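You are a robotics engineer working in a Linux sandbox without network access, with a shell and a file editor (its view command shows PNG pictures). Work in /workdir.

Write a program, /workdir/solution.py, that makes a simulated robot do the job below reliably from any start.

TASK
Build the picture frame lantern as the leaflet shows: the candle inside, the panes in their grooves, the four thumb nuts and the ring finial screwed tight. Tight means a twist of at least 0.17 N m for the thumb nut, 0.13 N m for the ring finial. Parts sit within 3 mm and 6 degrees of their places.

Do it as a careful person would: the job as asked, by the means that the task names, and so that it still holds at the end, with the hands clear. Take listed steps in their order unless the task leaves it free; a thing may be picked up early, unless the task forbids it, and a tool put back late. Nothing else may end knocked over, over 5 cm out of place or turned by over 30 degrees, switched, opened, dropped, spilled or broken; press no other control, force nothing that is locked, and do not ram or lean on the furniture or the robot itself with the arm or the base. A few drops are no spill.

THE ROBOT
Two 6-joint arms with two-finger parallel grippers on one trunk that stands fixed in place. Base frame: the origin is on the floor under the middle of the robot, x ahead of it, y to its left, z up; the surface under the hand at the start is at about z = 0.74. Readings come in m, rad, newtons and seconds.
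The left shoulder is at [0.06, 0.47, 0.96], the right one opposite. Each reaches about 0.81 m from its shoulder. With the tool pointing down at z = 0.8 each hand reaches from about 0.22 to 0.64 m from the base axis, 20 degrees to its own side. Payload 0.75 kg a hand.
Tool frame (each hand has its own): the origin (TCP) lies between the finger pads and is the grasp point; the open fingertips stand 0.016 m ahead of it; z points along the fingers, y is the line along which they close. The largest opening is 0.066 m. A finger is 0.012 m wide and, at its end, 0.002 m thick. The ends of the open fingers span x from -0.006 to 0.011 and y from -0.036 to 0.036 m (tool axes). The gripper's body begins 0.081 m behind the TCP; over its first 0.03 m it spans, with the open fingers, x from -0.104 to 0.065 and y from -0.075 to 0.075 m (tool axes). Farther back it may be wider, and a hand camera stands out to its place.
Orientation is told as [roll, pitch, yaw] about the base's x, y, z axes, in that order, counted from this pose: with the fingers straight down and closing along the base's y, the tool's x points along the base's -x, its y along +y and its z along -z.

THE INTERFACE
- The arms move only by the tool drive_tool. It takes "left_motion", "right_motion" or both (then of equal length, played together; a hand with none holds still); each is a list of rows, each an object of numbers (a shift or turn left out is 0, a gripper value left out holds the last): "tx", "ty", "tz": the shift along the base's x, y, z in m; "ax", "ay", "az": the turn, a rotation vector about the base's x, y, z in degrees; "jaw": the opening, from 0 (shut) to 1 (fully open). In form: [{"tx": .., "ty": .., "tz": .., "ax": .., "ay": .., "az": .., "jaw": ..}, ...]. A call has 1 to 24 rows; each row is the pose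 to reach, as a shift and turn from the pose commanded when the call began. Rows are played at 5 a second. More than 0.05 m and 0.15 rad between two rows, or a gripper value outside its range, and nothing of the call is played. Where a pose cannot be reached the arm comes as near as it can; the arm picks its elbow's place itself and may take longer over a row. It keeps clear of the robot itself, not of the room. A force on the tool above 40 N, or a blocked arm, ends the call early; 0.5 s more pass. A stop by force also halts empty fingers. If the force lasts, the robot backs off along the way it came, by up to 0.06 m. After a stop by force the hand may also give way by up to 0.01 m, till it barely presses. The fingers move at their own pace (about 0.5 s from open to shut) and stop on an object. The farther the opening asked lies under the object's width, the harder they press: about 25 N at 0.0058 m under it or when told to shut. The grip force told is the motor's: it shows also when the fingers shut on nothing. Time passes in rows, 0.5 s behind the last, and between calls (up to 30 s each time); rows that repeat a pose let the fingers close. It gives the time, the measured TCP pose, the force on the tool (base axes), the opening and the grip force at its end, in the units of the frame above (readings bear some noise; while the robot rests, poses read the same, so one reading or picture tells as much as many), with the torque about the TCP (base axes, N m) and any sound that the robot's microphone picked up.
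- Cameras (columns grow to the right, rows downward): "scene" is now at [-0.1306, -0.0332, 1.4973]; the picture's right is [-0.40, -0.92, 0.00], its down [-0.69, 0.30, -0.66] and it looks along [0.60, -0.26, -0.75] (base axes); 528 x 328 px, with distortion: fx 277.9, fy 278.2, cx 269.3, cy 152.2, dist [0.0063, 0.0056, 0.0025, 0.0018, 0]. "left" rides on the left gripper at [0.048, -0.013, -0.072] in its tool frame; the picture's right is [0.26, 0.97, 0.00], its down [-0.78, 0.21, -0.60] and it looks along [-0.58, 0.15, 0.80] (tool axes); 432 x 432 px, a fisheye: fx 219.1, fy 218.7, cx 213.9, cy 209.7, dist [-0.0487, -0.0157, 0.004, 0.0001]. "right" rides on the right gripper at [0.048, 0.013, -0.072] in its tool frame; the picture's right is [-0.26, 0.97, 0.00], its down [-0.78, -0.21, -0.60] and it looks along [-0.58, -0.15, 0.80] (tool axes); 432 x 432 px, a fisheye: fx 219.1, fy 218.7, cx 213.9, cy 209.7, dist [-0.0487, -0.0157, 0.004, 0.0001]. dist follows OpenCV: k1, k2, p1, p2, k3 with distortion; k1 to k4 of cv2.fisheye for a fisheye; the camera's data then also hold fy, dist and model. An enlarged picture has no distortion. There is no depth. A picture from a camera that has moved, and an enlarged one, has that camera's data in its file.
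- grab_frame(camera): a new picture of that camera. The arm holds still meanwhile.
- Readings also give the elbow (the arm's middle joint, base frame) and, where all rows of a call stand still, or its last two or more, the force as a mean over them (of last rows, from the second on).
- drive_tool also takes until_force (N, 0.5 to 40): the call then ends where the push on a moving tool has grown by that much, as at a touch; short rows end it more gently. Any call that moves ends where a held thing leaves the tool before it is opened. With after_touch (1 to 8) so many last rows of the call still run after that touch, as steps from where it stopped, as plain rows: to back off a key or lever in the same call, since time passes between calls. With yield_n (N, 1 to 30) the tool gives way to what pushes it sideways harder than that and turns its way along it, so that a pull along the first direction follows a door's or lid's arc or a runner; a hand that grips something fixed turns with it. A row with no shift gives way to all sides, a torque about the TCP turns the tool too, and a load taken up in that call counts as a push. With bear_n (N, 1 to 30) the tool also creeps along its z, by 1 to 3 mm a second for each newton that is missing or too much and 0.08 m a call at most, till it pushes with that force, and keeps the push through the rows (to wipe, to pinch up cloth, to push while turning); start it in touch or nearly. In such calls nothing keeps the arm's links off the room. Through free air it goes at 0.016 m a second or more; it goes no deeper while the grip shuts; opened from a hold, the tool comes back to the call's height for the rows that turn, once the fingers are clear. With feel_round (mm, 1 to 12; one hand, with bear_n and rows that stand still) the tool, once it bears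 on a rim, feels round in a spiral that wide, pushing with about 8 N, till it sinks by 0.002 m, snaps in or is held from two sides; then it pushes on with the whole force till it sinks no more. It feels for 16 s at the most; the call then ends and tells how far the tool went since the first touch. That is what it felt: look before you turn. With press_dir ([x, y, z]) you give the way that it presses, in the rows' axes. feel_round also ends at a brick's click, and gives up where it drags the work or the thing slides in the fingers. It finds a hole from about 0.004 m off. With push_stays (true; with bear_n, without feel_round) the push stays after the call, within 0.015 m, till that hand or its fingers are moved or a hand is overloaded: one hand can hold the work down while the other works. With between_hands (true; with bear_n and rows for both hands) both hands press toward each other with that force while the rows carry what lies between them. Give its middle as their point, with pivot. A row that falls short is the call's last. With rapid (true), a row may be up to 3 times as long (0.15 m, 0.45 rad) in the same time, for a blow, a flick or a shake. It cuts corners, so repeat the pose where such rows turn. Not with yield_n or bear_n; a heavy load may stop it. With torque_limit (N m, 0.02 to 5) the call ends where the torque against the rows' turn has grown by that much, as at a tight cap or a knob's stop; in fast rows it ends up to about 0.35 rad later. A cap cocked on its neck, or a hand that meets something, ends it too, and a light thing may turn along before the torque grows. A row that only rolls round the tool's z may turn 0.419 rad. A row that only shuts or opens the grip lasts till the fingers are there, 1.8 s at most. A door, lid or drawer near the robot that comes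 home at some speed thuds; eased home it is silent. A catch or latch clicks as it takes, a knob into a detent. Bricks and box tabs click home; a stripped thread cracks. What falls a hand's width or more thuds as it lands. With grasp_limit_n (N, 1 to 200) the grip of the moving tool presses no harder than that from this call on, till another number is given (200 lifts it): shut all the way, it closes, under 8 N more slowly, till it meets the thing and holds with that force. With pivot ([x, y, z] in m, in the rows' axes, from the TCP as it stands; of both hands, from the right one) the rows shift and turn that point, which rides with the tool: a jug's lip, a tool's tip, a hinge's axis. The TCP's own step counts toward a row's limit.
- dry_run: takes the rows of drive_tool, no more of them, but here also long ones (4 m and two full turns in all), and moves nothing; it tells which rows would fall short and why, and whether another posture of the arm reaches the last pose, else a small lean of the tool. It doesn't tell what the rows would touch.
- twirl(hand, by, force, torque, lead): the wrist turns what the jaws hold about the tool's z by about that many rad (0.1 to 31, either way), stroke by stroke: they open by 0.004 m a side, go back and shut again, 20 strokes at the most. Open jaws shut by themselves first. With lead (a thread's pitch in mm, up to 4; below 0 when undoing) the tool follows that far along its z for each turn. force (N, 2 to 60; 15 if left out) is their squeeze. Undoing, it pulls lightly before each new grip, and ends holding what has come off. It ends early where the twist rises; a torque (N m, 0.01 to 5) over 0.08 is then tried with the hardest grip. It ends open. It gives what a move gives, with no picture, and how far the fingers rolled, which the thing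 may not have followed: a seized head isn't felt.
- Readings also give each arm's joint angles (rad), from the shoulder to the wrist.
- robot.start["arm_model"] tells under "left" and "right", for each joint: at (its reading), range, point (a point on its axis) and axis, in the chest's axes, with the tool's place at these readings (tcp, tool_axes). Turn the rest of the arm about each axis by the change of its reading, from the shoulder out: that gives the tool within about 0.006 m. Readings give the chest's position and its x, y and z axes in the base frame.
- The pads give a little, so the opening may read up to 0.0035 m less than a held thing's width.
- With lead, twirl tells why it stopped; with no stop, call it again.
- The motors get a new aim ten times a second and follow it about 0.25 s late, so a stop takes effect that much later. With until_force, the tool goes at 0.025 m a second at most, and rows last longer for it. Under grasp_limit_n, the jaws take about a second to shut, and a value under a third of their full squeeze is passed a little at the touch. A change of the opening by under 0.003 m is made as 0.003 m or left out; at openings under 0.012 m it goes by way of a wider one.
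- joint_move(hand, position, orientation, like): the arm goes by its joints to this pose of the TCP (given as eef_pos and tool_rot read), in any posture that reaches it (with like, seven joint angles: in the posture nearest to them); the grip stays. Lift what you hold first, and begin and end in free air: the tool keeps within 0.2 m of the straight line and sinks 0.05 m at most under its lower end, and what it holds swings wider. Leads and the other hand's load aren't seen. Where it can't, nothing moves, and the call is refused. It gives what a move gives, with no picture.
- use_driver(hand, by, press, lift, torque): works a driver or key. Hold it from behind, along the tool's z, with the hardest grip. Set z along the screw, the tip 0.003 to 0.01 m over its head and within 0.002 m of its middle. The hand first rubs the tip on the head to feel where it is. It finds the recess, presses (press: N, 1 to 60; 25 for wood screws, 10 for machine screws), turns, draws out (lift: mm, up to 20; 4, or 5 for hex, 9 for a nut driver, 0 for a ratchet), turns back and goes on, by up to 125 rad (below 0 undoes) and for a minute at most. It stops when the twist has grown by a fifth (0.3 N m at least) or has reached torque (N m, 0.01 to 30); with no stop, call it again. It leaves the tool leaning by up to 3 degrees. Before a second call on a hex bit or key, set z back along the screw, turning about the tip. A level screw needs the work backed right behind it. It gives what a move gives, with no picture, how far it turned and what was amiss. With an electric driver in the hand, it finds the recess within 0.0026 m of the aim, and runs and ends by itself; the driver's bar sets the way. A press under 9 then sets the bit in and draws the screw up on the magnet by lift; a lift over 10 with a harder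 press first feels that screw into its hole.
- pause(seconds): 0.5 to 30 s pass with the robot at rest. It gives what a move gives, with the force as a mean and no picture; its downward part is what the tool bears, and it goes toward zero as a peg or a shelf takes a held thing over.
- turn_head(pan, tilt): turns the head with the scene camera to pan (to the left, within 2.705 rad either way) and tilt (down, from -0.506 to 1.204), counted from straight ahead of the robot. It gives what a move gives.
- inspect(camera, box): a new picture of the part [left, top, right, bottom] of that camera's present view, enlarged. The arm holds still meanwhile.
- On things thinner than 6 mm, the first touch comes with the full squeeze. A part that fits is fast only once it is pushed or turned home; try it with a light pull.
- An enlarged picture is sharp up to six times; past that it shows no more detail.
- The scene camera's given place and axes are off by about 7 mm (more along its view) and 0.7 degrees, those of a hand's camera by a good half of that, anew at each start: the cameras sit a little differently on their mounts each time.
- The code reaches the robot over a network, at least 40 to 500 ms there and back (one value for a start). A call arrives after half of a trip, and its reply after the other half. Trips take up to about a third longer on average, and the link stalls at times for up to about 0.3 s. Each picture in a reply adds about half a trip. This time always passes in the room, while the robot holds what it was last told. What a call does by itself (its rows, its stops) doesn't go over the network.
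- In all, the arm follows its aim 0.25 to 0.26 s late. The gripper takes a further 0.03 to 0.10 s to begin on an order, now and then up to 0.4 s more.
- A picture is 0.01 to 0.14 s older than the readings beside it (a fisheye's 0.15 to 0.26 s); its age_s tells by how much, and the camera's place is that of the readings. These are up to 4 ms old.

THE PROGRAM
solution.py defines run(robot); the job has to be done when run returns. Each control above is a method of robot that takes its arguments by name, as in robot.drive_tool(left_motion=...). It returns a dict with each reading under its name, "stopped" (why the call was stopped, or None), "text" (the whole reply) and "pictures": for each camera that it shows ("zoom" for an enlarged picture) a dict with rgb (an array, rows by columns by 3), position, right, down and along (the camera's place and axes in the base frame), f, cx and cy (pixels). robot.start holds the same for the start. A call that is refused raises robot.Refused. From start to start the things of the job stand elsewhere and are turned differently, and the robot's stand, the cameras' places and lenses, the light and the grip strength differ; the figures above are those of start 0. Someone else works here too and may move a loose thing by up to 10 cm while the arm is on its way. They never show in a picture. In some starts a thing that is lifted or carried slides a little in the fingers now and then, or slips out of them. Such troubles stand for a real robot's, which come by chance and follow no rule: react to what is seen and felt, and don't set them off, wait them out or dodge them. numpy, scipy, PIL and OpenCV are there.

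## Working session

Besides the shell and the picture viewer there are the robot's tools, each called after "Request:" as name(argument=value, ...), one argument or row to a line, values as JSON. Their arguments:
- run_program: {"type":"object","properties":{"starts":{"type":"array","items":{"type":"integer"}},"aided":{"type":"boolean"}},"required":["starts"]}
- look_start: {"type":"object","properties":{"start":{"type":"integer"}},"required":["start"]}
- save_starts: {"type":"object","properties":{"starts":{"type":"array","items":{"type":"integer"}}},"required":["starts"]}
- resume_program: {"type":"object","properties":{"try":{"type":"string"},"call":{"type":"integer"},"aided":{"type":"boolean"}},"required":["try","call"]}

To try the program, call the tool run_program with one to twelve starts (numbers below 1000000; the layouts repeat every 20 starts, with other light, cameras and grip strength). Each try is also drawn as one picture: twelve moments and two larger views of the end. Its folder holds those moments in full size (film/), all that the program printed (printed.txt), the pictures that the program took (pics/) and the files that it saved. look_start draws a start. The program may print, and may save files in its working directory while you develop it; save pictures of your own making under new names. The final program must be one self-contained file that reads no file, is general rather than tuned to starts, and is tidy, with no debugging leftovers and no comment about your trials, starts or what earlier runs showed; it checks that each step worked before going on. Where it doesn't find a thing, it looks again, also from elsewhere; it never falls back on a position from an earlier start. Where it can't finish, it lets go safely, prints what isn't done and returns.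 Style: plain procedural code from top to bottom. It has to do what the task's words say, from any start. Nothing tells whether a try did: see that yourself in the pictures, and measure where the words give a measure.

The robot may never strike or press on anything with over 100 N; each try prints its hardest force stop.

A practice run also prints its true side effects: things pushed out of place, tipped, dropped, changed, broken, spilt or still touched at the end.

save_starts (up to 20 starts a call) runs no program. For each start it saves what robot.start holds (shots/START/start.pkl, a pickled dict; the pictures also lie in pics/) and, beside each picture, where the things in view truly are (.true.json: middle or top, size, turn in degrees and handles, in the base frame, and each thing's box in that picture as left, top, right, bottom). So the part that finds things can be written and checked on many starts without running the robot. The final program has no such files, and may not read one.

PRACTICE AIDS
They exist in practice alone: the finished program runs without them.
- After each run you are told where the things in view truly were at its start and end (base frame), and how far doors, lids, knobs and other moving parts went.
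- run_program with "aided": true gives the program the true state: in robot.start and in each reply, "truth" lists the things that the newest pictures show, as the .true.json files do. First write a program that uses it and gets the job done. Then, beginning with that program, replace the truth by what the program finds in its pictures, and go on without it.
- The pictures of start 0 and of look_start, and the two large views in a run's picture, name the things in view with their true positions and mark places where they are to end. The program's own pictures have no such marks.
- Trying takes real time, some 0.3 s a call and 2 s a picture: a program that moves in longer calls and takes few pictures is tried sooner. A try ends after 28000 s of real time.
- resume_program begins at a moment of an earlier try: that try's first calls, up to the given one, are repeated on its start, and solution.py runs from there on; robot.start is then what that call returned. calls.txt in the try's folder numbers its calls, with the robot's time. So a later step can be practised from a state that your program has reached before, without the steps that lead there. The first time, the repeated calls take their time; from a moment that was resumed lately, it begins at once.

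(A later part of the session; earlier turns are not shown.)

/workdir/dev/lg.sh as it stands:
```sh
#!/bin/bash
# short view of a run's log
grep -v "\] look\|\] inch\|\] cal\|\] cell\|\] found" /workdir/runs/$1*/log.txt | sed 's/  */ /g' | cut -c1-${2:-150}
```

```bash
cd /workdir; for s in 60 62 63 64 65 67; do echo "== $s $(grep -m1 'closed thumb' runs/040_start$s/log.txt)"; bash dev/lg.sh 040_start$s 130 | sed -n '/PLAN thumb nut/,$p' | awk '/PLAN/{printf "\n%s %s: ",$4,$5} /TWIST/{sub(/.*TWIST/,""); printf "T%s; ",$0; t=1} /HEIGHT/{if(t){sub(/.*HEIGHT \[ */,""); split($0,a," "); printf "(%s %s %s) ",a[1],a[2],a[3]}; t=0} /TROUBLE/{sub(/.*TROUBLE/,"");printf "!!%s ",$0}'; echo; done; bash dev/lg.sh 040_start64 170 | grep -A40 "crown plate is not seated" | grep -v check | head -24
```

```text
== 60 [537 846s] closed thumb nut 20.6 33.5

thumb nut: T 0.05 [0.05 0.05 0.22 0.23 0.23] 0.16; (1.62 -1.39 0.41) 
thumb nut: T 0.03 [0.05 0.06 0.08 0.22 0.31] 0.08; (-0.65 -3.66 0.68) 
thumb nut: T 0.03 [0.05 0.07 0.07 0.21 0.31] 0.08; (-3.73 0.27 0.3) 
thumb nut: T 0.03 [0.02 0.03 0.05 0.28 0.3 ] 0.08; (-3.37 -1.11 0.02) 
roof right: 
hood right: 
ring finial: T 0.03 [0.03 0.04 0.04 0.04 0.04] 0; (-0.03 -0.43 0.59) T 0.03 [0.05 0.05 0.05 0.06 0.06] 0; (0.4 -0.18 0.32) T 0.03 [0.06 0.06 0.13 0.18 0.18] 0.16; (-0.11 -0.42 0.43) 
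== 62 [538 821s] closed thumb nut 20.5 33.3

thumb nut: T 0.04 [0.04 0.05 0.05 0.06 0.18] 0; (4.9 -2.63 0.33) T 0.04 [0.14 0.16 0.18 0.23 0.25] 0.4; (4.66 -3.08 0.47) 
thumb nut: T 0.04 [0.07 0.1 0.16 0.2 0.2 ] 0.32; (0.42 -8.36 0.5) 
thumb nut: T 0.04 [0.07 0.14 0.17 0.17 0.18] 0.32; (-2.82 1.84 0.63) T 0.03 [0.18 0.19 0.22 0.27 0.28] 0.4; (-3.17 1.98 0.14) 
thumb nut: T 0.03 [0.11 0.13 0.18 0.2 0.25] 0.32; (-1.39 0.16 0.25) 
roof right: 
hood right: 
ring finial: T 0.03 [0.05 0.05 0.05 0.06 0.08] 0; (0.79 0.52 0.42) T 0.03 [0.06 0.07 0.07 0.08 0.08] 0; (0.12 0.38 -0.09) T 0.03 [0.14 0.14 0.15 0.18 0.2 ] 0.32; (-0.23 -0. -0.26) 
== 63 [606 969s] closed thumb nut 20.9 21.6

thumb nut: T 0.05 [0.07 0.1 0.1 0.16 0.18] 0.32; (2.38 -3.75 0.41) T 0.05 [0.17 0.18 0.19 0.21 0.22] 0.64; (2.14 -3.8 0.51) 
thumb nut: T 0.05 [0.08 0.08 0.14 0.14 0.18] 0.32; (-1.09 -2.18 0.65) T 0.05 [0.14 0.15 0.16 0.16 0.18] 0.64; (-2.4 -3.38 0.58) T 0.05 [0.16 0.16 0.18 0.18 0.2 ] 0.64; (-4.13 -4.85 0.44) T 0.04 [0.16 0.17 0.18 0.18 0.2 ] 1.06; (-4.11 -4.96 0.5) T 0.05 [0.17 0.18 0.18 0.18 0.2 ] 0.64; (-5.04 -5.49 0.45) T 0.04 [0.18 0.18 0.18 0.2 0.21] 0.64; !! the thumb nut is off its thread (-0.46 0.29 0.54) T 0.05 [-0.01 0. 0. 0.05] 0; !! the thumb nut is off its thread (-0.72 0.15 0.86) T 0.05 [0.16 0.17 0.17 0.17 0.21] 1.04; (-1.42 -1.04 0.7) T 0.05 [0.17 0.17 0.17 0.19 0.21] 1.04; (-1.75 -1.15 0.85) T 0.05 [0.17 0.17 0.19 0.19 0.21] 1.22; !! the thumb nut is off its thread (-0.63 0. 0.94) T 0.04 [0. 0. 0.04 0.16] 0; !! the thumb nut is off its thread (-0.65 0.22 1.) T 0.04 [0. 0. 0.11 0.14 0.15] 0.24; (-1.67 -0.51 1.25) T 0.04 [0.15 0.15 0.18 0.21 0.24] 1.06; (-2.04 -1.5 1.14) 
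thumb nut: T 0.05 [0. 0. 0.04 0.13 0.17] 0.16; (0.64 3.62 1.27) T 0.05 [0.14 0.17 0.17 0.21 0.22] 0.64; (-2.23 3.74 1.3) 
thumb nut: T 0.04 [0.17 0.17 0.18 0.19 0.21] 1.04; (-0.77 0.12 0.79) T 0.04 [0.18 0.18 0.19 0.21 0.21] 0.64; (-1.53 -0.18 0.66) 
roof right: 
hood right: 
ring finial: T 0.04 [0.05 0.05 0.05 0.06 0.06] 0; (0.86 0.5 0.46) T 0.04 [0.06 0.06 0.06 0.06 0.07] 0; (0.41 0.05 0.29) T 0.04 [0.1 0.12 0.14 0.17 0.22] 0.48; (-0.11 0.09 -0.25) 
== 64 [706 1114s] closed thumb nut 20.5 33.4

thumb nut: T 0.04 [0.04 0.06 0.07 0.24 0.3 ] 0.08; (2.53 -2.77 0.61) 
thumb nut: T 0.04 [0.04 0.04 0.06 0.28 0.33] 0.08; (0.29 -4.12 0.44) 
thumb nut: T 0.04 [0.05 0.07 0.07 0.27 0.29] 0.08; (-2.27 1.26 0.07) 
thumb nut: T 0.04 [0.03 0.04 0.05 0.24 0.26] 0.08; (-2.49 0.02 -0.02) 
roof right: 
hood right: 
ring finial: T 0.04 [0.05 0.05 0.05 0.06 0.07] 0; (0.54 0.04 0.92) T 0.04 [0.06 0.06 0.06 0.07 0.08] 0; (1.01 0.53 0.52) T 0.04 [0.06 0.06 0.06 0.07 0.08] 0; (0.99 0.37 0.02) T 0.04 [0.12 0.13 0.15 0.18 0.2 ] 0.32; (0.25 0.21 0.03) 
== 65 [543 924s] closed thumb nut 20.4 33.0

thumb nut: T 0.05 [0.01 0.01 0.01 0.02 0.03] 0; (-0.66 0.15 0.22) T 0.05 [0.03 0.03 0.03 0.27 0.31] 0.08; (-0.76 -0.34 -0.38) 
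thumb nut: T 0.04 [0.04 0.04 0.04 0.25 0.32] 0.08; (-1.9 -5.17 0.48) 
thumb nut: T 0.03 [0.04 0.05 0.06 0.28 0.33] 0.08; (-4.53 1.26 0.32) 
thumb nut: T 0.03 [0.03 0.03 0.05 0.05 0.07] 0; (-1.15 -0.17 0.74) T 0.03 [0.06 0.07 0.18 0.28 0.28] 0.16; (-1.37 -0.15 -0.18) 
roof right: 
hood right: 
ring finial: T 0.03 [0.04 0.05 0.06 0.06 0.07] 0; (0.75 0.45 0.56) T 0.03 [0.05 0.06 0.06 0.07 0.1 ] 0.48; (0.33 0.1 0.16) T 0.03 [0.06 0.06 0.06 0.07 0.1 ] 0.48; (-0.95 -0.59 0.54) T 0.03 [0.06 0.06 0.06 0.07 0.1 ] 0.48; (-0.09 -0.1 0.47) T 0.03 [0.06 0.06 0.06 0.07 0.1 ] 0.48; (-0.06 0.23 0.08) T 0.03 [0.06 0.06 0.06 0.07 0.1 ] 0.48; (0.27 0.19 -0.19) T 0.03 [0.06 0.06 0.06 0.07 0.1 ] 0.48; (0.09 0.4 0.17) T 0.03 [0.06 0.06 0.06 0.07 0.1 ] 0.48; (-0.09 0.31 -0.21) T 0.03 [0.06 0.06 0.06 0.07 0.1 ] 0.48; (0.19 0.08 -0.14) T 0.03 [0.11 0.12 0.12 0.13 0.24] 0.48; (-0.44 0.17 -0.05) 
== 67 [522 733s] closed thumb nut 20.4 33.1

thumb nut: T 0.03 [0.05 0.06 0.08 0.24 0.27] 0.08; (1.66 -1.15 0.09) 
thumb nut: T 0.04 [0.12 0.16 0.18 0.2 0.21] 0.32; (-0.24 -4.04 0.14) T 0.04 [0.2 0.2 0.21 0.29 0.31] 0.4; (-0.71 -4.46 0.06) 
thumb nut: T 0.05 [0.04 0.04 0.05 0.05 0.06] 0; (-8.07 2.45 0.43) T 0.04 [0.07 0.07 0.07 0.27 0.29] 0.08; (-8.29 2.23 -0.28) 
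thumb nut: T 0.04 [0.05 0.05 0.06 0.23 0.28] 0.08; (-1.27 -0.02 -0.) 
roof right: 
hood right: 
ring finial: T 0.04 [0.07 0.07 0.08 0.08 0.08] 0; (-0.43 -0.12 0.57) T 0.04 [0.07 0.07 0.08 0.08 0.08] 0; (-0.43 -0.07 0.3) T 0.04 [0.13 0.17 0.17 0.21 0.22] 0.4; (-0.52 -0.51 0.19) 
[622 984s] TROUBLE the crown plate is not seated
[649 1024s] HUNT crown plate [ 432.41 -156.29 773.46] 0.76 0.34 0.63 [ 433.49 -155.21 873.7 ] [-0.04 -0. 1. ]
[660 1051s] CONFIRM crown plate [(np.float64(309.40285403913407), np.float64(0.9991160124706157)), (np.float64(274.67237287193524), np.float64(-0.9991082846311848))] [0.7
[660 1051s] PLAN crown plate right 0.26 [ 0. 49. 6.5] [ 0.43 -0.16 0.87] yaw 2.23 2.23 lean 2.41 0.0 tilt 2.41 0.0 open 46.0
[664 1056s] fit crown plate [0.79 0.72] [ -0.25 0.04 -0.17 2.92 -37.52 0.42]
[666 1061s] settle 0 [-0.61 -1.18 1.07 3.28 -3.77 -4.64] [-0.44 -0.24 -0.34 0.77 0.32 0.93]
[667 1063s] settle 1 [ 0.7 -0.21 1.03 3.08 -0.25 2.02] [-1.84 -0.95 -1.41 2.34 0.9 -2.27]
[668 1065s] closed crown plate 28.9 33.4
[670 1065s] fit crown plate [0.69] [ -0.1 -0.09 -0. 2.11 -25.13 0.02]
[670 1065s] grip [ -0.79 0.03 -1.71 -6.19 -26.6 -1.56]
[670 1065s] carry crown plate [171.64 173.25]
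[674 1067s] in hand crown plate [0.87 0.77] 290 [ -0.01 -0.03 0.12 1.07 -16.01 0.31]
[676 1067s] seat [0.63 0.64] [-0.79 -0.06 -0. -0.09 -0.06 -0.97]
[677 1072s] settle 0 [-0.76 -0.42 -0.25 -0.5 -1.48 -0.81] [-1.37 -2.94 -6.56 1.6 -0.76 -1.12]
[678 1074s] dip [ 0.72 2.08 1.56 6.01 -8.24 2.58] [ 0.1 -0.2 11.6]
[679 1077s] dip [ 0.93 1. -4.35 6.39 -1.75 0.96] [-0.2 -0.8 1. ]
[680 1078s] lower -3.0 [ 1.33 1.02 4.65 7.24 -3.83 0.04] [-1.7 -1.7 12.5]
[681 1084s] wiggle 4.0 [-1.4 -0.6 1.9]
[682 1085s] lower -3.0 [ 2.22 1.21 4.51 8.88 -10.34 3.59] [-1.5 -0.3 12.8]
[686 1087s] in hand crown plate [0.79 0.68] 290 [-0.03 0.09 -0.1 -8.32 10.57 0.85]
[688 1087s] seat [0.5 0.63] [ 1.1 0.26 -0. -0.07 -0.04 4.57]
[689 1092s] settle 0 [-0.2 -0.9 -1.46 -6.05 6.24 -0.18] [-1.76 -1.74 -5.7 0.61 3.23 -1. ]
[690 1094s] dip [ 0.29 -0.59 -5.58 3.72 -1.16 -1.85] [ 0.1 0.2 -0.1]
[691 1096s] lower -3.0 [ 0.96 -0.04 0.22 3.81 -1.87 -2.37] [ 0.2 -1.6 9.3]
```

```bash
cd /workdir; ls; wc -l src/*; cat src/70_job.py
```

```text
dev
pics
runs
shots
solution.py
src
src_1125
src_old_0031
src_old_0500
start0
   110 src/00_head.py
   216 src/10_shapes.py
   241 src/20_vision.py
   230 src/30_arm.py
   344 src/40_looks.py
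   322 src/50_plan.py
   286 src/60_hand.py
   236 src/70_job.py
   181 src/75_hunt.py
   176 src/80_run.py
  2342 total


# ---------------------------------------------------------------- the lantern

def place(part_kind, x, y, z, entry, within, yaw=0, on=BASE, twist=0):
    """A part's place on the base or the roof. It starts to enter at the height entry, and has to be lined up within."""
    return SimpleNamespace(kind=part_kind, on=on, pose=shift(x * MM, y * MM, z * MM) @ spin(yaw * DEG), part=None,
                           support=None, entry=(entry - z) * MM, within=within * MM, twist=twist)


LEAFLET = [
    place(CUP, 0, 0, 12, 18, 0.5),
    place(RING, 0, 0, 18, 38, 0.9),
    place(CANDLE, 0, 0, 16, 38, 0.8),
    *[place(POST, x, y, 12, 145, 0.8) for x, y in RODS[[2, 1, 3, 0]]],
    *[place(PANE, x, y, 18, 128, 0.4, 90 if x else 0) for x, y in ((50, 0), (0, 50), (0, -50), (-50, 0))],
    place(CROWN, 0, 0, 128, 145, 0.6),
    *[place(NUT, x, y, 136, 145, 0.5, twist=0.17) for x, y in RODS[[2, 1, 3, 0]]],
    place(ROOF, 0, 0, 129, 136, 0.5),
    place(HOOD, 0, 0, 49, 70, 0.7, on=ROOF),
    place(FINIAL, 0, 0, 61, 70, 0.5, on=ROOF, twist=0.13),
]


def the(part_kind):
    return next(part for part in S.parts if part.kind is part_kind)


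def built():
    return [part for part in S.parts if part.built]


def carry_along(parts, pose):
    """Notes that the first of the parts is at pose, and the others have gone with it."""
    change = pose @ inverse(parts[0].pose)
    for part in parts:
        part.pose = change @ part.pose


def measure_seat(arm, support):
    """Measures anew where the lantern stands, or the roof on it, or a holder."""
    moved = built() if support.kind is BASE else [support] + [part for part in built() if part.kind is HOOD]
    parts = [part for part in moved if part.kind in (support.kind, POST, CROWN)]
    views, form, before = sights(arm, parts), joined(parts), support.pose
    doubt = spread(1.5, 0.5, 0.3, 1.5) if support.kind is ROOF else spread(1.5, 0.05, 0.02, 1.5)
    fit = fit_shape(views, form, before, doubt)
    if fit.share < 0.5:
        fit = max(fit, fit_shape(views, form, before, doubt * [4, 4, 1, 1, 1, 3]), key=lambda fit: fit.share)
    note("seat", fit.shares, gap(fit.pose, before) * 1000)
    shot("seat", views, form, fit.pose)
    if fit.share < 0.35:
        raise Trouble(f"the {support.kind.name} is not where it was")
    carry_along(moved, fit.pose)


def shortfall(arm):
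    """The shift of the lantern that brings its farthest rod into easy reach."""
    wrists = apply(the(BASE).pose, np.insert(RODS * MM, 2, 0.375, 1)) - apply(stand(arm), arm.pivots[1])
    wrist = wrists[norm(wrists).argmax()]
    return -unit(wrist * [1, 1, 0]) * max(norm(wrist[:2]) - np.sqrt(0.581 ** 2 - wrist[2] ** 2), 0)


def rod_hold(goal):
    """The arm and the grip on a leading rod's top with which the lantern can be drawn to goal."""
    base, ways = the(BASE), []
    for arm, at, yaw, lean in product(S.arms, RODS * MM, np.arange(0, 360, 45) * DEG, np.array([0, 20, 35]) * DEG):
        grip = shift(*at, 143 * MM) @ spin(yaw) @ spin(lean, Y) @ shift(z=BITE) @ FINGERS_DOWN
        leading = unit(base.pose[:3, :2] @ at) @ unit(goal[:3, 3] - base.pose[:3, 3])
        ways.append((strain(arm, np.array([base.pose, goal]) @ grip, 0.02).max() - 15 * leading, arm, grip))
    cost, arm, grip = min(ways, key=lambda way: way[0])
    if cost == np.inf:
        raise Trouble("the base is out of reach")
    return arm, grip


def draw_lantern_near():
    """Draws the lantern over the mat, if the building arm could not reach all its nuts."""
    base, needed = the(BASE), shortfall(S.builder)
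    if norm(needed) < 8 * MM or the(CROWN).built:
        return
    chart(known(*built()))
    angles = np.array([0, 25, -25, 45, -45]) * DEG
    goals = np.array([moved(base.pose, turn(angle * Z) @ needed / np.cos(angle)) for angle in angles])
    goals = goals[~collides([(BASE.form, moved(goals, 6 * MM * Z), 5 * MM)])]
    if not len(goals):
        return
    goal = goals[0]
    arm, grip = rod_hold(goal)
    travel(arm, shift(z=0.02) @ base.pose @ grip, 0.03)
    look(arm)
    measure_seat(arm, base)
    settle(arm, base.pose @ grip, BITE * Z, 1.2 * MM, 1.2 * MM, 0.02)
    set_jaw(arm, 0, grasp_limit_n=HARDEST_GRIP)
    grip = inverse(base.pose) @ tool_pose(arm)
    note("slide", arm.name, needed * 1000, grip[:3, 3] * 1000, arm.opening * 1000)
    follow(arm, straight(arm, shift(z=7 * MM) @ base.pose @ grip), pace=0.3)
    follow(arm, straight(arm, shift(z=7 * MM) @ goal @ grip), pace=0.25)
    note("slid", gap(tool_pose(arm), goal @ grip) * 1000, arm.force, arm.opening * 1000)
    follow(arm, straight(arm, shift(z=(goal @ grip)[2, 3] - tool_pose(arm)[2, 3]) @ tool_pose(arm)), pace=0.3)
    unload(arm)
    arrived = upright(tool_pose(arm) @ inverse(grip))
    carry_along(built(), shift(z=base.pose[2, 3] - arrived[2, 3]) @ arrived)
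    set_jaw(arm, 0.03)
    rise(arm)
    measure_seat(arm, base)
    if arm is not S.builder:
        park(arm)


# ---------------------------------------------------------------- putting a part in

def enter(arm, step, target, rehearse):
    """Lines the held part up and dips it into the mouth of its place; tells whether it went in."""
    if rehearse:
        form = arm.held.kind.form
        foot = apply(inverse(target @ arm.grip), [*apply(target, form.middle)[:2], lowest(form, target)])
        settle(arm, shift(z=step.entry + HOVER) @ target @ arm.grip, foot, 2 * step.within, 2 * MM)
    goal = step.entry - 4.5 * MM if step.twist else step.entry - 6 * MM if step.entry > 0.01 else -2 * MM
    swoop(arm, shift(z=goal) @ target @ arm.grip, step.entry + HOVER + DROP - goal)
    note("dip", gap(tool_pose(arm) @ inverse(arm.grip), shift(z=step.entry) @ target) * 1000, arm.force)
    return height_over(arm, target) < step.entry - (1.5 * MM if step.twist else 3 * MM)


def insert(arm, step, target):
    """Brings the held part into its place, or onto the start of its thread; gives that place as last measured."""
    part, chance, offset = arm.held, np.random.default_rng(0), inverse(step.support.pose) @ target
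    carry(arm, column(arm, target @ arm.grip, step.entry + 0.025)[-1])
    for attempt in range(6):
        measure_grip(arm)
        measure_seat(arm, step.support)
        target = step.support.pose @ offset
        aside = shift(*chance.normal(size=2) * min(attempt, 2) * 0.35 * MM)
        if enter(arm, step, aside @ target, True) or enter(arm, step, inverse(aside) @ target, False):
            if step.twist:
                return target
            if lower(arm, target):
                measure_grip(arm)
                note("PLACED", part.kind.name, gap(part.pose, target) * 1000)
                if height_over(arm, target) < 3 * MM:
                    return target
        clear = column(arm, tool_pose(arm), step.entry + 8 * MM - height_over(arm, target))
        move(arm, joint_path(arm, clear[1:], arm.joints), pace=0.6)
    raise Trouble(f"the {part.kind.name} does not go in")


# ---------------------------------------------------------------- screwing

ROLL = np.eye(6)[5]
WOUND, UNWOUND = 2.9, -2.6  # how far the wrist is rolled either way


def roll(arm, angle, rate=0.4, **options):
    """Rolls the wrist by angle, at rate a row; tells whether it got all the way."""
    count = int(np.ceil(abs(angle) / rate))
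    done = drive(arm, [arm.aim + ROLL * angle * (number + 1) / count for number in range(count)], **options)
    note("roll", round(angle, 2), done, arm.joints[5], arm.torque, arm.force, arm.opening * 1000, arm.squeeze)
    return done


def loosen_hand(arm, target):
    """Opens the hand round the screwed part, rolls the wrist back and measures the part; gives its height."""
    part, period, arm.held = arm.held, arm.held.kind.period, None
    drive(arm, [np.r_[arm.anchor[:5], arm.joints[5]]] * 3, 2 * part.kind.form.half[0] + 0.014)
    back = (arm.joints[5] - UNWOUND) // period * period if period else arm.joints[5] - UNWOUND
    if back > 0.1:
        roll(arm, -back)
        arm.drags.append(-arm.torque[2])
    part.pose = upright(part.pose)
    views = sights(arm, [part], False)
    fit = refit(part, views, spread(1.5, 1.5, 0.3, 12))
    fit = fit if fit.share > 0.45 else refit(part, views, spread(4, 2, 0.3, 25))
    if fit.share < 0.3:
        raise Trouble(f"the {part.kind.name} is off its thread")
    part.pose = upright(fit.pose)
    note("HEIGHT", gap(part.pose, target) * 1000)
    return part.pose[2, 3] - target[2, 3]


def take_anew(arm, part, target, squeeze, press=0.0):
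    """Grips the screwed part again. The hand leans toward its place, so that the lantern does not wander."""
    yaw = heading(tool_pose(arm) @ FINGERS_DOWN)
    yaw += wrap(heading(part.pose) - yaw, part.kind.period) if part.kind.period else 0
    goal = shift(*apply(part.pose, part.kind.holds[0].pose[:3, 3])) @ spin(yaw) @ shift(z=BITE + MM) @ FINGERS_DOWN
    miss = gap(goal, tool_pose(arm))
    if norm(miss[:2]) > 1.2 * MM or abs(miss[2]) > 2 * MM or norm(miss[3:5]) > 0.05:
        settle(arm, goal, BITE * Z, 1.0 * MM, 2 * MM)
    homeward = np.clip(gap(target, part.pose)[:2] / 2, -MM, MM)
    arm.anchor = aim_for(arm, joint_path(arm, [shift(*homeward, -MM - press) @ goal], arm.joints)[0])
    drive(arm, [arm.anchor] * 3, 0, grasp_limit_n=squeeze)
    arm.held, arm.grip, arm.width = part, inverse(part.pose) @ tool_pose(arm), part.kind.holds[0].width
    arm.release = arm.width + SPARE


def twist_reached(twists):
    """The twist that was surely reached: a single reading has to be a good deal higher than two."""
    second, first = sorted(twists)[-2:]
    return max(second, 0.77 * first)


def tighten(arm, wanted, twists):
    """Turns on in small steps, noting each twist, until it is well over wanted or the fingers slip."""
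    drag, slipped, narrowest = np.median(arm.drags), 0, arm.opening - 0.6 * MM
    most_slip = 0.45 if arm.held.kind is FINIAL else 1.0
    while (arm.joints[5] < WOUND - 0.2 and twist_reached(twists) < 1.35 * wanted
           and slipped < most_slip and arm.opening > narrowest):
        tight = max(twists) > 0.09
        angle = 0.08 if tight and slipped < 0.5 or twists[-1] > 0.09 else min(most_slip / 2, WOUND - arm.joints[5])
        slipped += angle if tight else 0
        roll(arm, angle, most_slip / 8)
        twists.append(arm.torque[2] - drag)
    note("TWIST", drag, np.sort(twists)[-5:], slipped)


def screw(arm, step, target):
    """Runs the held part down its thread with a light grip, then tightens it."""
    part, heights, twists = arm.held, [step.entry] * 3, [0, 0]
    arm.anchor = aim_for(arm, joint_path(arm, [shift(z=-3 * MM) @ tool_pose(arm)], arm.joints)[0])
    drive(arm, [arm.anchor] * 3, 0, grasp_limit_n=LIGHT_GRIP)
    if leaning(tool_pose(arm)) < 3 * DEG and height_over(arm, target) > 3 * MM:
        roll(arm, WOUND - arm.joints[5], torque_limit=0.2)
    for _ in range(30):
        heights.append(loosen_hand(arm, target))
        if heights[-1] > 1.8 * MM:
            twists = [0, 0]
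        if twist_reached(twists) > 1.15 * step.twist:
            return
        stalled = heights[-1] > heights[-3] - 0.3 * MM
        if heights[-1] > 2.5 * MM and heights[-1] > heights[-4] - 0.4 * MM:
            raise Trouble(f"the {part.kind.name} does not run down its thread")
        if min(heights[-2:]) < 1.5 * MM or max(twists) > 0.09 or stalled and heights[-1] < 2.5 * MM:
            take_anew(arm, part, target, HARDEST_GRIP)
            tighten(arm, step.twist, twists)
        else:
            take_anew(arm, part, target, LIGHT_GRIP, 2 * MM * stalled)
            roll(arm, WOUND - arm.joints[5], torque_limit=0.2)
    raise Trouble(f"the {part.kind.name} does not get tight")
```

```bash
cd /workdir; cat src/60_hand.py src/80_run.py
```

```text
# ---------------------------------------------------------------- moving a hand

HOVER = 3.5 * MM  # the gap at which a part is lined up over its place
DROP = 10 * MM  # the length of a short descent
BERTH = 0.07  # how far from its middle a part is carried round the closed lantern
LIGHT_GRIP, HARDEST_GRIP = 6, 200
RUN_UP = np.array([5, 8, 8, -10, 8, 10]) * 1e-3


def way_up(arm, tool, spacing=0.015):
    """The tool poses from tool up to where the hand and what it holds pass over everything."""
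    low = apply(tool, 0.016 * Z)[2]
    if arm.held is not None:
        low = min(low, lowest(arm.held.kind.form, tool @ inverse(arm.grip)))
    return column(arm, tool, clear_height(arm.held) - low, spacing)


def joint_path(arm, poses, joints):
    path = []
    for pose in poses:
        joints = solve_joints(arm, pose, joints)
        if joints is None:
            raise Trouble("a pose is out of reach")
        path.append(joints)
    return path


def rise(arm):
    poses = way_up(arm, tool_pose(arm))
    if poses[-1][2, 3] - poses[0][2, 3] > 4 * MM:
        move(arm, joint_path(arm, poses[1:], arm.joints))


def travel(arm, goal, jaw=None):
    """Goes up, over everything, and down to goal."""
    rise(arm)
    joints = reach(arm, goal)
    if joints is None:
        raise Trouble("a pose is out of reach")
    move(arm, joint_path(arm, way_up(arm, goal), joints)[::-1], jaw)


def safe_height(arm, tool):
    """How low the tool can safely carry its part at the place and in the turn of a pose."""
    height, ceiling = S.grid[2, 3], way_up(arm, shift(z=S.grid[2, 3] - tool[2, 3]) @ tool)[-1][2, 3]
    for _ in range(3):
        pose = drawn_in(arm, shift(z=height - tool[2, 3]) @ tool)
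        shapes = hand_shapes(pose, arm.opening, 0.012) + [(arm.held.kind.bulk, pose @ inverse(arm.grip), 0.012)]
        room = min(clearance(apply(place, skin(form)), form, margin).min() for form, place, margin in shapes)
        height = min(height + max(0.016 - room, 0), ceiling)
    return height


def carry(arm, goal):
    """Takes the held part to goal, no higher than need be and round the lantern's open top, in case it falls."""
    start, end, centre = tool_pose(arm), reach(arm, goal), the(BASE).pose[:2, 3]
    if end is None:
        raise Trouble("a pose is out of reach")
    line = np.linspace(start[:2, 3], goal[:2, 3], 200) - centre
    berth = min(BERTH * the(CROWN).built, *norm(line[[0, -1]]))
    line = centre + unit(line) * np.maximum(norm(line), berth)[:, None]
    length = np.r_[0, np.cumsum(norm(np.diff(line, axis=0)))]
    count = int(max(length[-1] / 0.015, abs(end - arm.joints).max() / 0.12)) + 2
    stations = np.array([tool_pose(arm, joints) for joints in np.linspace(arm.joints, end, count)])
    for axis in (0, 1):
        stations[:, axis, 3] = np.interp(np.linspace(0, length[-1], count), length, line[:, axis])
    chart(known(arm.held))
    heights = np.array([safe_height(arm, tool) for tool in stations])
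    heights[[0, -1]] = np.maximum(heights[[0, -1]], [start[2, 3], goal[2, 3]])
    apart = abs(np.subtract.outer(*[np.linspace(0, length[-1], count)] * 2))
    heights = (heights - 2.5 * (apart - 0.016).clip(0)).max(1)
    stations[:, 2, 3] = np.minimum(np.maximum.accumulate(heights), np.maximum.accumulate(heights[::-1])[::-1])
    poses = (column(arm, start, stations[0, 2, 3] - start[2, 3])[1:] + [drawn_in(arm, tool) for tool in stations[1:-1]]
             + column(arm, goal, stations[-1, 2, 3] - goal[2, 3])[::-1])
    note("carry", arm.held.kind.name, np.array([lowest(arm.held.kind.form, pose @ inverse(arm.grip)) - S.grid[2, 3] for pose in stations[::2]]) * 1000)
    move(arm, joint_path(arm, poses, arm.joints))
    check_hold(arm)


def withdraw(arm):
    rise(arm)
    park(arm)


def swoop(arm, goal, height):
    """Comes down on goal from a height above it, and gives the side from which each joint arrived.

    Small steps make the joints stick and jump. A brisk descent, with a run-up also for the joints that
    it hardly turns, lands in the same place each time.
    """
    poses = column(arm, goal, height, 5.5 * MM, SLANT * (arm.held is None))
    path = np.array(joint_path(arm, poses[::-1], arm.joints))
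    total = path[-1] - path[0]
    ways = np.where(abs(total) < 0.25 * abs(RUN_UP) * height / DROP, np.sign(RUN_UP), np.sign(total))
    run_up = ways * np.maximum(abs(RUN_UP) - ways * total * min(DROP / height, 1), 0)
    path[:2] -= np.outer([1, 0.5], run_up)
    back = path[0] - arm.joints
    top = np.where(abs(back) < 1e-3, arm.aim, aim_for(arm, path[0], np.sign(back)))
    count = int(max(norm(gap(tool_pose(arm, top), tool_pose(arm, arm.aim)) / [0.015, 0.015, 0.015, 0.1, 0.1, 0.1]), 1))
    aims = [*np.linspace(arm.aim, top, count + 1)[1:], top, *(aim_for(arm, joints, ways) for joints in path)]
    for first in range(0, len(aims), 23):
        if not drive(arm, aims[first:first + 23] + aims[first:first + 23][-1:]):
            raise Trouble(f"the {arm.name} arm was stopped on its way")
    return ways


def settle(arm, goal, tip, within, level, height=DROP):
    """Comes down on goal until a point in the tool's frame lands there, within so much sideways and level in height."""
    for attempt in range(4):
        learn_sag(arm, swoop(arm, goal, DROP if attempt else height))
        miss, ease = gap(goal @ shift(*tip), tool_pose(arm) @ shift(*tip)), 1 + attempt / 4
        note("settle", attempt, miss * 1000, arm.sag * 1000)
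        if norm(miss[:2]) < within * ease and abs(miss[2]) < level * ease and norm(miss[3:]) < 0.02 * ease:
            return


def set_jaw(arm, opening, **options):
    drive(arm, [arm.aim] * 3, opening, **options)


def unload(arm):
    """Lets the arm stop pushing on what it touches."""
    drive(arm, [aim_for(arm, arm.joints)])


# ---------------------------------------------------------------- measuring parts

def sights(arm, parts, scene=True):
    """Close pictures of parts, from the arm's camera and the scene camera, with what hides them."""
    points = np.concatenate([apply(part.pose, part.kind.form.corners) for part in parts])
    points = np.r_[points + 5 * MM, points - 5 * MM]
    views = [(close_up(arm, points), in_the_way(parts, arm))]
    return views + [(close_up(None, points), in_the_way(parts))] if scene else views


def refit(part, views, doubt, about=None):
    doubt = doubt * [1, 1, 1, 1, 1, 1 if part.kind.period else 1e-3]
    fit = fit_shape(views, part.kind.form, part.pose, doubt, about)
    note("fit", part.kind.name, fit.shares, gap(fit.pose, part.pose) * 1000)
    shot(part.kind.name, views, part.kind.form, fit.pose)
    return fit


def check_hold(arm):
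    """Makes sure that the hand still holds its part."""
    if not -4.5 * MM < arm.opening - arm.width < 2.5 * MM or arm.opening < 0.7 * MM:
        lose_hold(arm)


def fit_in_hand(views, form, pose, pads):
    """Fits a held shape, which may have slid down between the pads and swung about them."""
    fit = fit_shape(views, form, pose, np.r_[0.4 * MM, 0.2 * MM, 0.3 * MM, np.array([0.4, 0.8, 0.4]) * DEG], pads)
    doubt, down = np.r_[2.5 * MM, 0.4 * MM, 3.3 * MM, np.array([1, 4, 1]) * DEG], unit(pads[2, :3] * [-1, 0, -1])
    slides = [pads @ shift(*down * slide * MM) @ spin(swing * DEG, Y) @ inverse(pads)
              for slide in np.arange(0, min(25, 1500 * form.radius), 8) for swing in (0, -10, 10)]
    slid = max((fit_shape(views, form, slide @ pose, doubt, pads) for slide in slides),
               key=lambda slid: slid.share * min(slid.count / max(fit.count, 30), 1))
    return slid if slid.share * min(slid.count / max(fit.count, 30), 1) > fit.share + 0.04 and fit.count else fit


def measure_grip(arm):
    """Measures how the part sits in the hand."""
    check_hold(arm)
    look(arm)
    part, tool = arm.held, tool_pose(arm)
    for _ in range(3):
        before = part.pose = tool @ inverse(arm.grip)
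        views = sights(arm, [part])
        fit = fit_in_hand(views, part.kind.form, before, tool @ shift(z=BITE))
        note("in hand", part.kind.name, fit.shares, fit.count, gap(fit.pose, before) * 1000)
        shot(part.kind.name, views, part.kind.form, fit.pose)
        if fit.count > 30 and fit.share < 0.25:
            raise Trouble(f"the {part.kind.name} sits askew in the hand")
        part.pose, arm.grip = fit.pose, inverse(fit.pose) @ tool
        if norm(gap(fit.pose, before)[:3]) < 4 * MM:
            return


# ---------------------------------------------------------------- taking and putting

def is_level(part):
    return tilt(part.pose) < 2.5 * DEG


def locate(arm, part):
    """Measures a loose part from close by. From afar, a part that stands higher looks like one that stands farther."""
    views, fits, guess, level = sights(arm, [part]), [], part.pose, is_level(part)
    sight = part.pose[:3, 3] - S.scene.pose[:3, 3]
    doubt = spread(2.5, 1.0 if len(part.heights) > 1 else 0.3, 0.6, 3) if level else spread(1.5, 1.5, 1.5, 1.5)
    doubt[3] = 2.5 * DEG if part.kind is PANE else doubt[3]
    for height in part.heights if level else [guess[2, 3]]:
        part.pose = shift(*sight * (height - guess[2, 3]) / sight[2]) @ guess
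        fits.append(refit(part, views, doubt, part.pose))
    fit = max(fits, key=lambda fit: fit.shares[0])
    if fit.shares[0] < 0.25 or fit.shares.max() < 0.35:
        part.lost = True
        raise Trouble(f"the {part.kind.name} is not where it was")
    part.pose = upright(fit.pose) if level else fit.pose


def scoop_up(arm, way, lying):
    """Lifts the edge of a pane on one finger, about its far edge, until the pane is in line with the fingers."""
    tool = tool_pose(arm)
    pads, swing = apply(tool, BITE * Z), gap(tool @ inverse(way.grip), lying)[3:]
    corners = apply(lying, PANE.bulk.corners)
    hinge = corners[np.argsort(norm(corners - pads))[-4:]].mean(0)
    poses = [moved(tool, (turn(swing * share) - np.eye(3)) @ (pads - hinge)) for share in (0.25, 0.5, 0.75, 1)]
    move(arm, joint_path(arm, [drawn_in(arm, pose) for pose in poses], arm.joints), pace=0.3)


def take_askew(arm, part, way):
    """Takes a part that is not in line with the fingers: lightly, until it is off the ground and can swing in line."""
    lying = part.pose
    if part.kind is PANE:
        scoop_up(arm, way, lying)
    set_jaw(arm, 0, grasp_limit_n=LIGHT_GRIP)
    sunk = lowest(part.kind.bulk, lying) - lowest(part.kind.bulk, tool_pose(arm) @ inverse(way.grip))
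    move(arm, joint_path(arm, column(arm, tool_pose(arm), max(sunk, 0) + 0.01)[1:], arm.joints), pace=0.4)


def pick(part, way):
    arm, form, pads = way.arm, part.kind.form, BITE * Z
    part.pose = upright(way.source) if is_level(part) else way.source
    above = max(highest(form, part.pose) - apply(part.pose @ way.tool, pads)[2], 0) + 0.02
    travel(arm, column(arm, part.pose @ way.tool, above, slanting=SLANT)[-1], way.opening)
    view = look(arm)
    if view.seen is not None:
        learn_from(arm, view.seen)
    locate(arm, part)
    goal, standing, level = part.pose @ way.tool, part.pose, is_level(part)
    top = column(arm, goal, above, slanting=SLANT)[-1]
    if norm(gap(top @ shift(*pads), tool_pose(arm) @ shift(*pads))[:3]) > 3 * MM:
        move(arm, straight(arm, top))
    leeway = np.clip(0.12 * (apply(goal, pads)[2] - lowest(form, standing)), 0.9 * MM, 2 * MM)
    settle(arm, goal, pads, MM, leeway, above)
    if way.swings:
        take_askew(arm, part, way)
    set_jaw(arm, 0, grasp_limit_n=HARDEST_GRIP)
    arm.held, arm.grip, arm.width, arm.release = part, way.grip, way.place.width, way.release
    part.pose = tool_pose(arm) @ inverse(arm.grip)
    note("closed", part.kind.name, arm.opening * 1000, arm.squeeze)
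    check_hold(arm)
    if level and not way.swings:
        look(arm)
        part.pose = standing
        part.pose = refit(part, sights(arm, [part], False), spread(1, 0.15, 0.6, 2)).pose
        arm.grip = inverse(part.pose) @ tool_pose(arm)
        note("grip", gap(inverse(arm.grip), inverse(way.grip)) * 1000)


def height_over(arm, target):
    return (tool_pose(arm) @ inverse(arm.grip))[2, 3] - target[2, 3]


def wiggle(arm, radius):
    """Circles a little while the held part leans lightly on a rim, so that it finds its way in."""
    pose, angles = shift(z=-5 * MM) @ tool_pose(arm), np.arange(20) * np.pi / 4
    poses = [spin(angle)[:3, 0] * radius * (0.5 + 0.033 * angle) for angle in angles] + [np.zeros(3)] * 2
    aims = [solve_joints(arm, shift(*aside) @ pose, arm.joints) for aside in poses]
    drive(arm, [aim_for(arm, joints) for joints in [arm.joints, *aims] if joints is not None])
    note("wiggle", radius * 1000, arm.force)


def lower(arm, target):
    """Lowers the held part into its place and presses on it; tells whether the hand got there."""
    wiggled = False
    while height_over(arm, target) > 1.2 * MM:
        height = height_over(arm, target)
        goal = max(height - 0.035, 0.01) if height > 0.018 else -3 * MM
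        follow(arm, straight(arm, shift(z=goal) @ target @ arm.grip), pace=0.4)
        note("lower", goal * 1000, gap(tool_pose(arm) @ inverse(arm.grip), target) * 1000, arm.force)
        check_hold(arm)
        if height_over(arm, target) > (goal + 6 * MM if goal > 0 else 1.2 * MM):
            if wiggled:
                return height_over(arm, target) < 3 * MM
            wiggle(arm, 4 * MM)
            wiggled = True
    return True


def let_go(arm):
    unload(arm)
    arm.held = None
    set_jaw(arm, max(arm.release, arm.opening))


# ---------------------------------------------------------------- fetching a part

def leave(arm, target, holder):
    """Leaves the held part on the mat or in a holder."""
    part = arm.held
    if holder is None:
        carry(arm, shift(z=0.02) @ target @ arm.grip)
        measure_grip(arm)
        swoop(arm, shift(z=-2 * MM) @ target @ arm.grip, 0.022)
        lower(arm, target)
        target = shift(z=target[2, 3] - part.pose[2, 3]) @ part.pose
    else:
        step = place(PANE, 0, 0, 0, 20, 0.4)
        step.support = holder
        target = insert(arm, step, target)
    let_go(arm)
    form = part.kind.form
    part.pose = target
    if tilt(target) < 45 * DEG:
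        part.pose = resting(form, np.r_[apply(target, form.middle)[:2], S.grid[2, 3]], spin(heading(target)))
    part.heights = [part.pose[2, 3]]
    withdraw(arm)


def next_move(part, step):
    """The move that takes a part into its place, or else to a rest on its way there; or None."""
    chart(known(part))
    straight_up = step.entry + 0.012 if norm(gap(part.pose, step.support.pose @ step.pose)[:2]) < 0.01 else 0.03
    takes, stops = [], []
    for askew, hops in product((False, True), range(4)):
        takes = takes if hops else takings(part, part.pose, askew, straight_up)
        if hops and takes and not stops:
            for arm in S.arms:
                withdraw(arm)
            S.overview = panorama()
            stops = lay_bys(part)
        way = route(part, step, takes, stops, hops)
        if way is not None:
            return way
    return None


def fetch(part, step):
    """Gets a part into the building hand, by way of other places if need be; gives the pose that it is to have."""
    for _ in range(6):
        way = next_move(part, step)
        if way is None:
            break
        note("RELAY" if way.rest else "PLAN", part.kind.name, way.arm.name, way.cost, "askew" * way.swings, way.place.pose[:3, 3] * 1000, way.target[:3, 3], "yaw", heading(way.source @ way.tool @ FINGERS_DOWN) / DEG, heading(way.target @ way.grip @ FINGERS_DOWN) / DEG, "lean", leaning(way.source @ way.tool) / DEG, leaning(way.target @ way.grip) / DEG, "tilt", tilt(way.source) / DEG, tilt(way.target) / DEG, "open", way.opening * 1000)
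        pick(part, way)
        if way.rest is None:
            return way.target
        leave(way.arm, way.target, way.rest.holder)
    raise Trouble(f"the {part.kind.name} cannot be reached")


# ---------------------------------------------------------------- the job

def is_seated(part, step):
    """Whether a part is in its place or, if it is screwed, on its thread."""
    miss = inverse(step.support.pose @ step.pose) @ part.pose
    askew = abs(wrap(heading(miss), step.kind.period)) if step.kind in (POST, PANE, CROWN, ROOF) else 0
    highest_seat = step.entry - MM if step.twist else 1.8 * MM
    return norm(miss[:2, 3]) < 2.2 * MM and -2 * MM < miss[2, 3] < highest_seat and max(tilt(miss), askew) < 4 * DEG


def install(step):
    """Does a step of the leaflet, from whatever state it is in."""
    arm, step.support = S.builder, the(step.on)
    if step.support.lost:
        raise Trouble(f"the {step.on.name} is not in sight")
    draw_lantern_near()
    if step.part is None:
        step.part = min((part for part in S.parts if part.kind is step.kind and not part.built),
                        key=lambda part: norm(part.pose[:3, 3] - the(BASE).pose[:3, 3]) + part.lost)
    part, target = step.part, step.support.pose @ step.pose
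    if part.lost:
        raise Trouble(f"the {part.kind.name} is not in sight")
    if not is_seated(part, step):
        target = fetch(part, step)
        if step.twist:
            target = target @ spin(reach(arm, target @ arm.grip)[5] - UNWOUND)
        checkpoint("fetched")
        target = insert(arm, step, target)
        if not step.twist:
            let_go(arm)
            part.pose = target
            fit = refit(part, sights(arm, [part]), spread(0.7, 1.5, 0.7, 2))
            note("SEATED", part.kind.name, fit.share, gap(fit.pose, target) * 1000)
            if fit.share < 0.25 or not is_seated(SimpleNamespace(pose=fit.pose), step):
                raise Trouble(f"the {part.kind.name} is not seated")
    elif step.twist:
        travel(arm, shift(*apply(part.pose, 0.06 * Z)) @ FINGERS_DOWN, 2 * part.kind.form.half[0] + 0.014)
        look(arm)
        take_anew(arm, part, target, LIGHT_GRIP)
    if step.twist:
        checkpoint("screw")
        screw(arm, step, target)
        rise(arm)
        measure_seat(arm, step.support)
        seat = step.support.pose @ step.pose
        part.pose = seat @ spin(heading(inverse(seat) @ part.pose))
        take_over(arm)
    part.built = True
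    rise(arm)


def set_up(robot):
    S.robot, S.misprint, S.parts, S.hunts = robot, np.zeros((2, 200)), [], 0
    S.arms = [make_arm(name, robot.start) for name in ("left", "right")]
    for arm in S.arms:
        take_over(arm)
        park(arm)
    survey(find_mat())
    for arm in S.arms:
        calibrate_arm(arm)
        park(arm)
    S.builder = min(S.arms, key=lambda arm: norm(arm.pivots[1] - the(BASE).pose[:3, 3]))


def free_hand(arm, step):
    """Empties a hand and takes it out of the way."""
    take_over(arm)
    if arm.held is None or is_seated(arm.held, step):
        let_go(arm)
        return withdraw(arm)
    part, S.overview = arm.held, panorama()
    chart(known(part))
    holding = SimpleNamespace(grip=arm.grip, release=arm.release)
    for rest in sorted(sum(lay_bys(part), []), key=lambda rest: tilt(rest.pose) > DEG):
        costs, targets = access(arm, part, moved(rest.puts, 3 * MM * Z), [holding], rest.entry)
        if costs[0] < np.inf:
            return leave(arm, moved(targets[0], -3 * MM * Z), rest.holder)
    raise Trouble(f"there is no room for the {part.kind.name}")


def recover(step):
    """Frees the hands and finds out where everything is."""
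    for arm in S.arms:
        free_hand(arm, step)
    if step.part is not None:
        step.part.lost = True
    S.overview = panorama()
    check_places(S.overview)
    for part in [part for part in S.parts if part.lost]:
        hunt(part, step.support.pose @ step.pose)


def run(robot):
    done, troubles = 0, (Trouble, ValueError, robot.Refused)
    try:
        set_up(robot)
        for step in LEAFLET:
            for attempt in range(7):
                try:
                    if attempt:
                        recover(step)
                    install(step)
                    break
                except troubles as trouble:
                    print("Trying again:", trouble)
                    note("TROUBLE", trouble)
            else:
                raise Trouble(f"the {step.kind.name} could not be put in its place")
            done += 1
            checkpoint(f"step{done}")
        print("The lantern is built.")
    except troubles as trouble:
        print(f"Stopped, as {trouble}. Not done:", ", ".join(step.kind.name for step in LEAFLET[done:]))
    for arm in S.arms:
        try:
            free_hand(arm, LEAFLET[min(done, len(LEAFLET) - 1)])
        except troubles as trouble:
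            print(f"The {arm.name} hand is not clear:", trouble)
```

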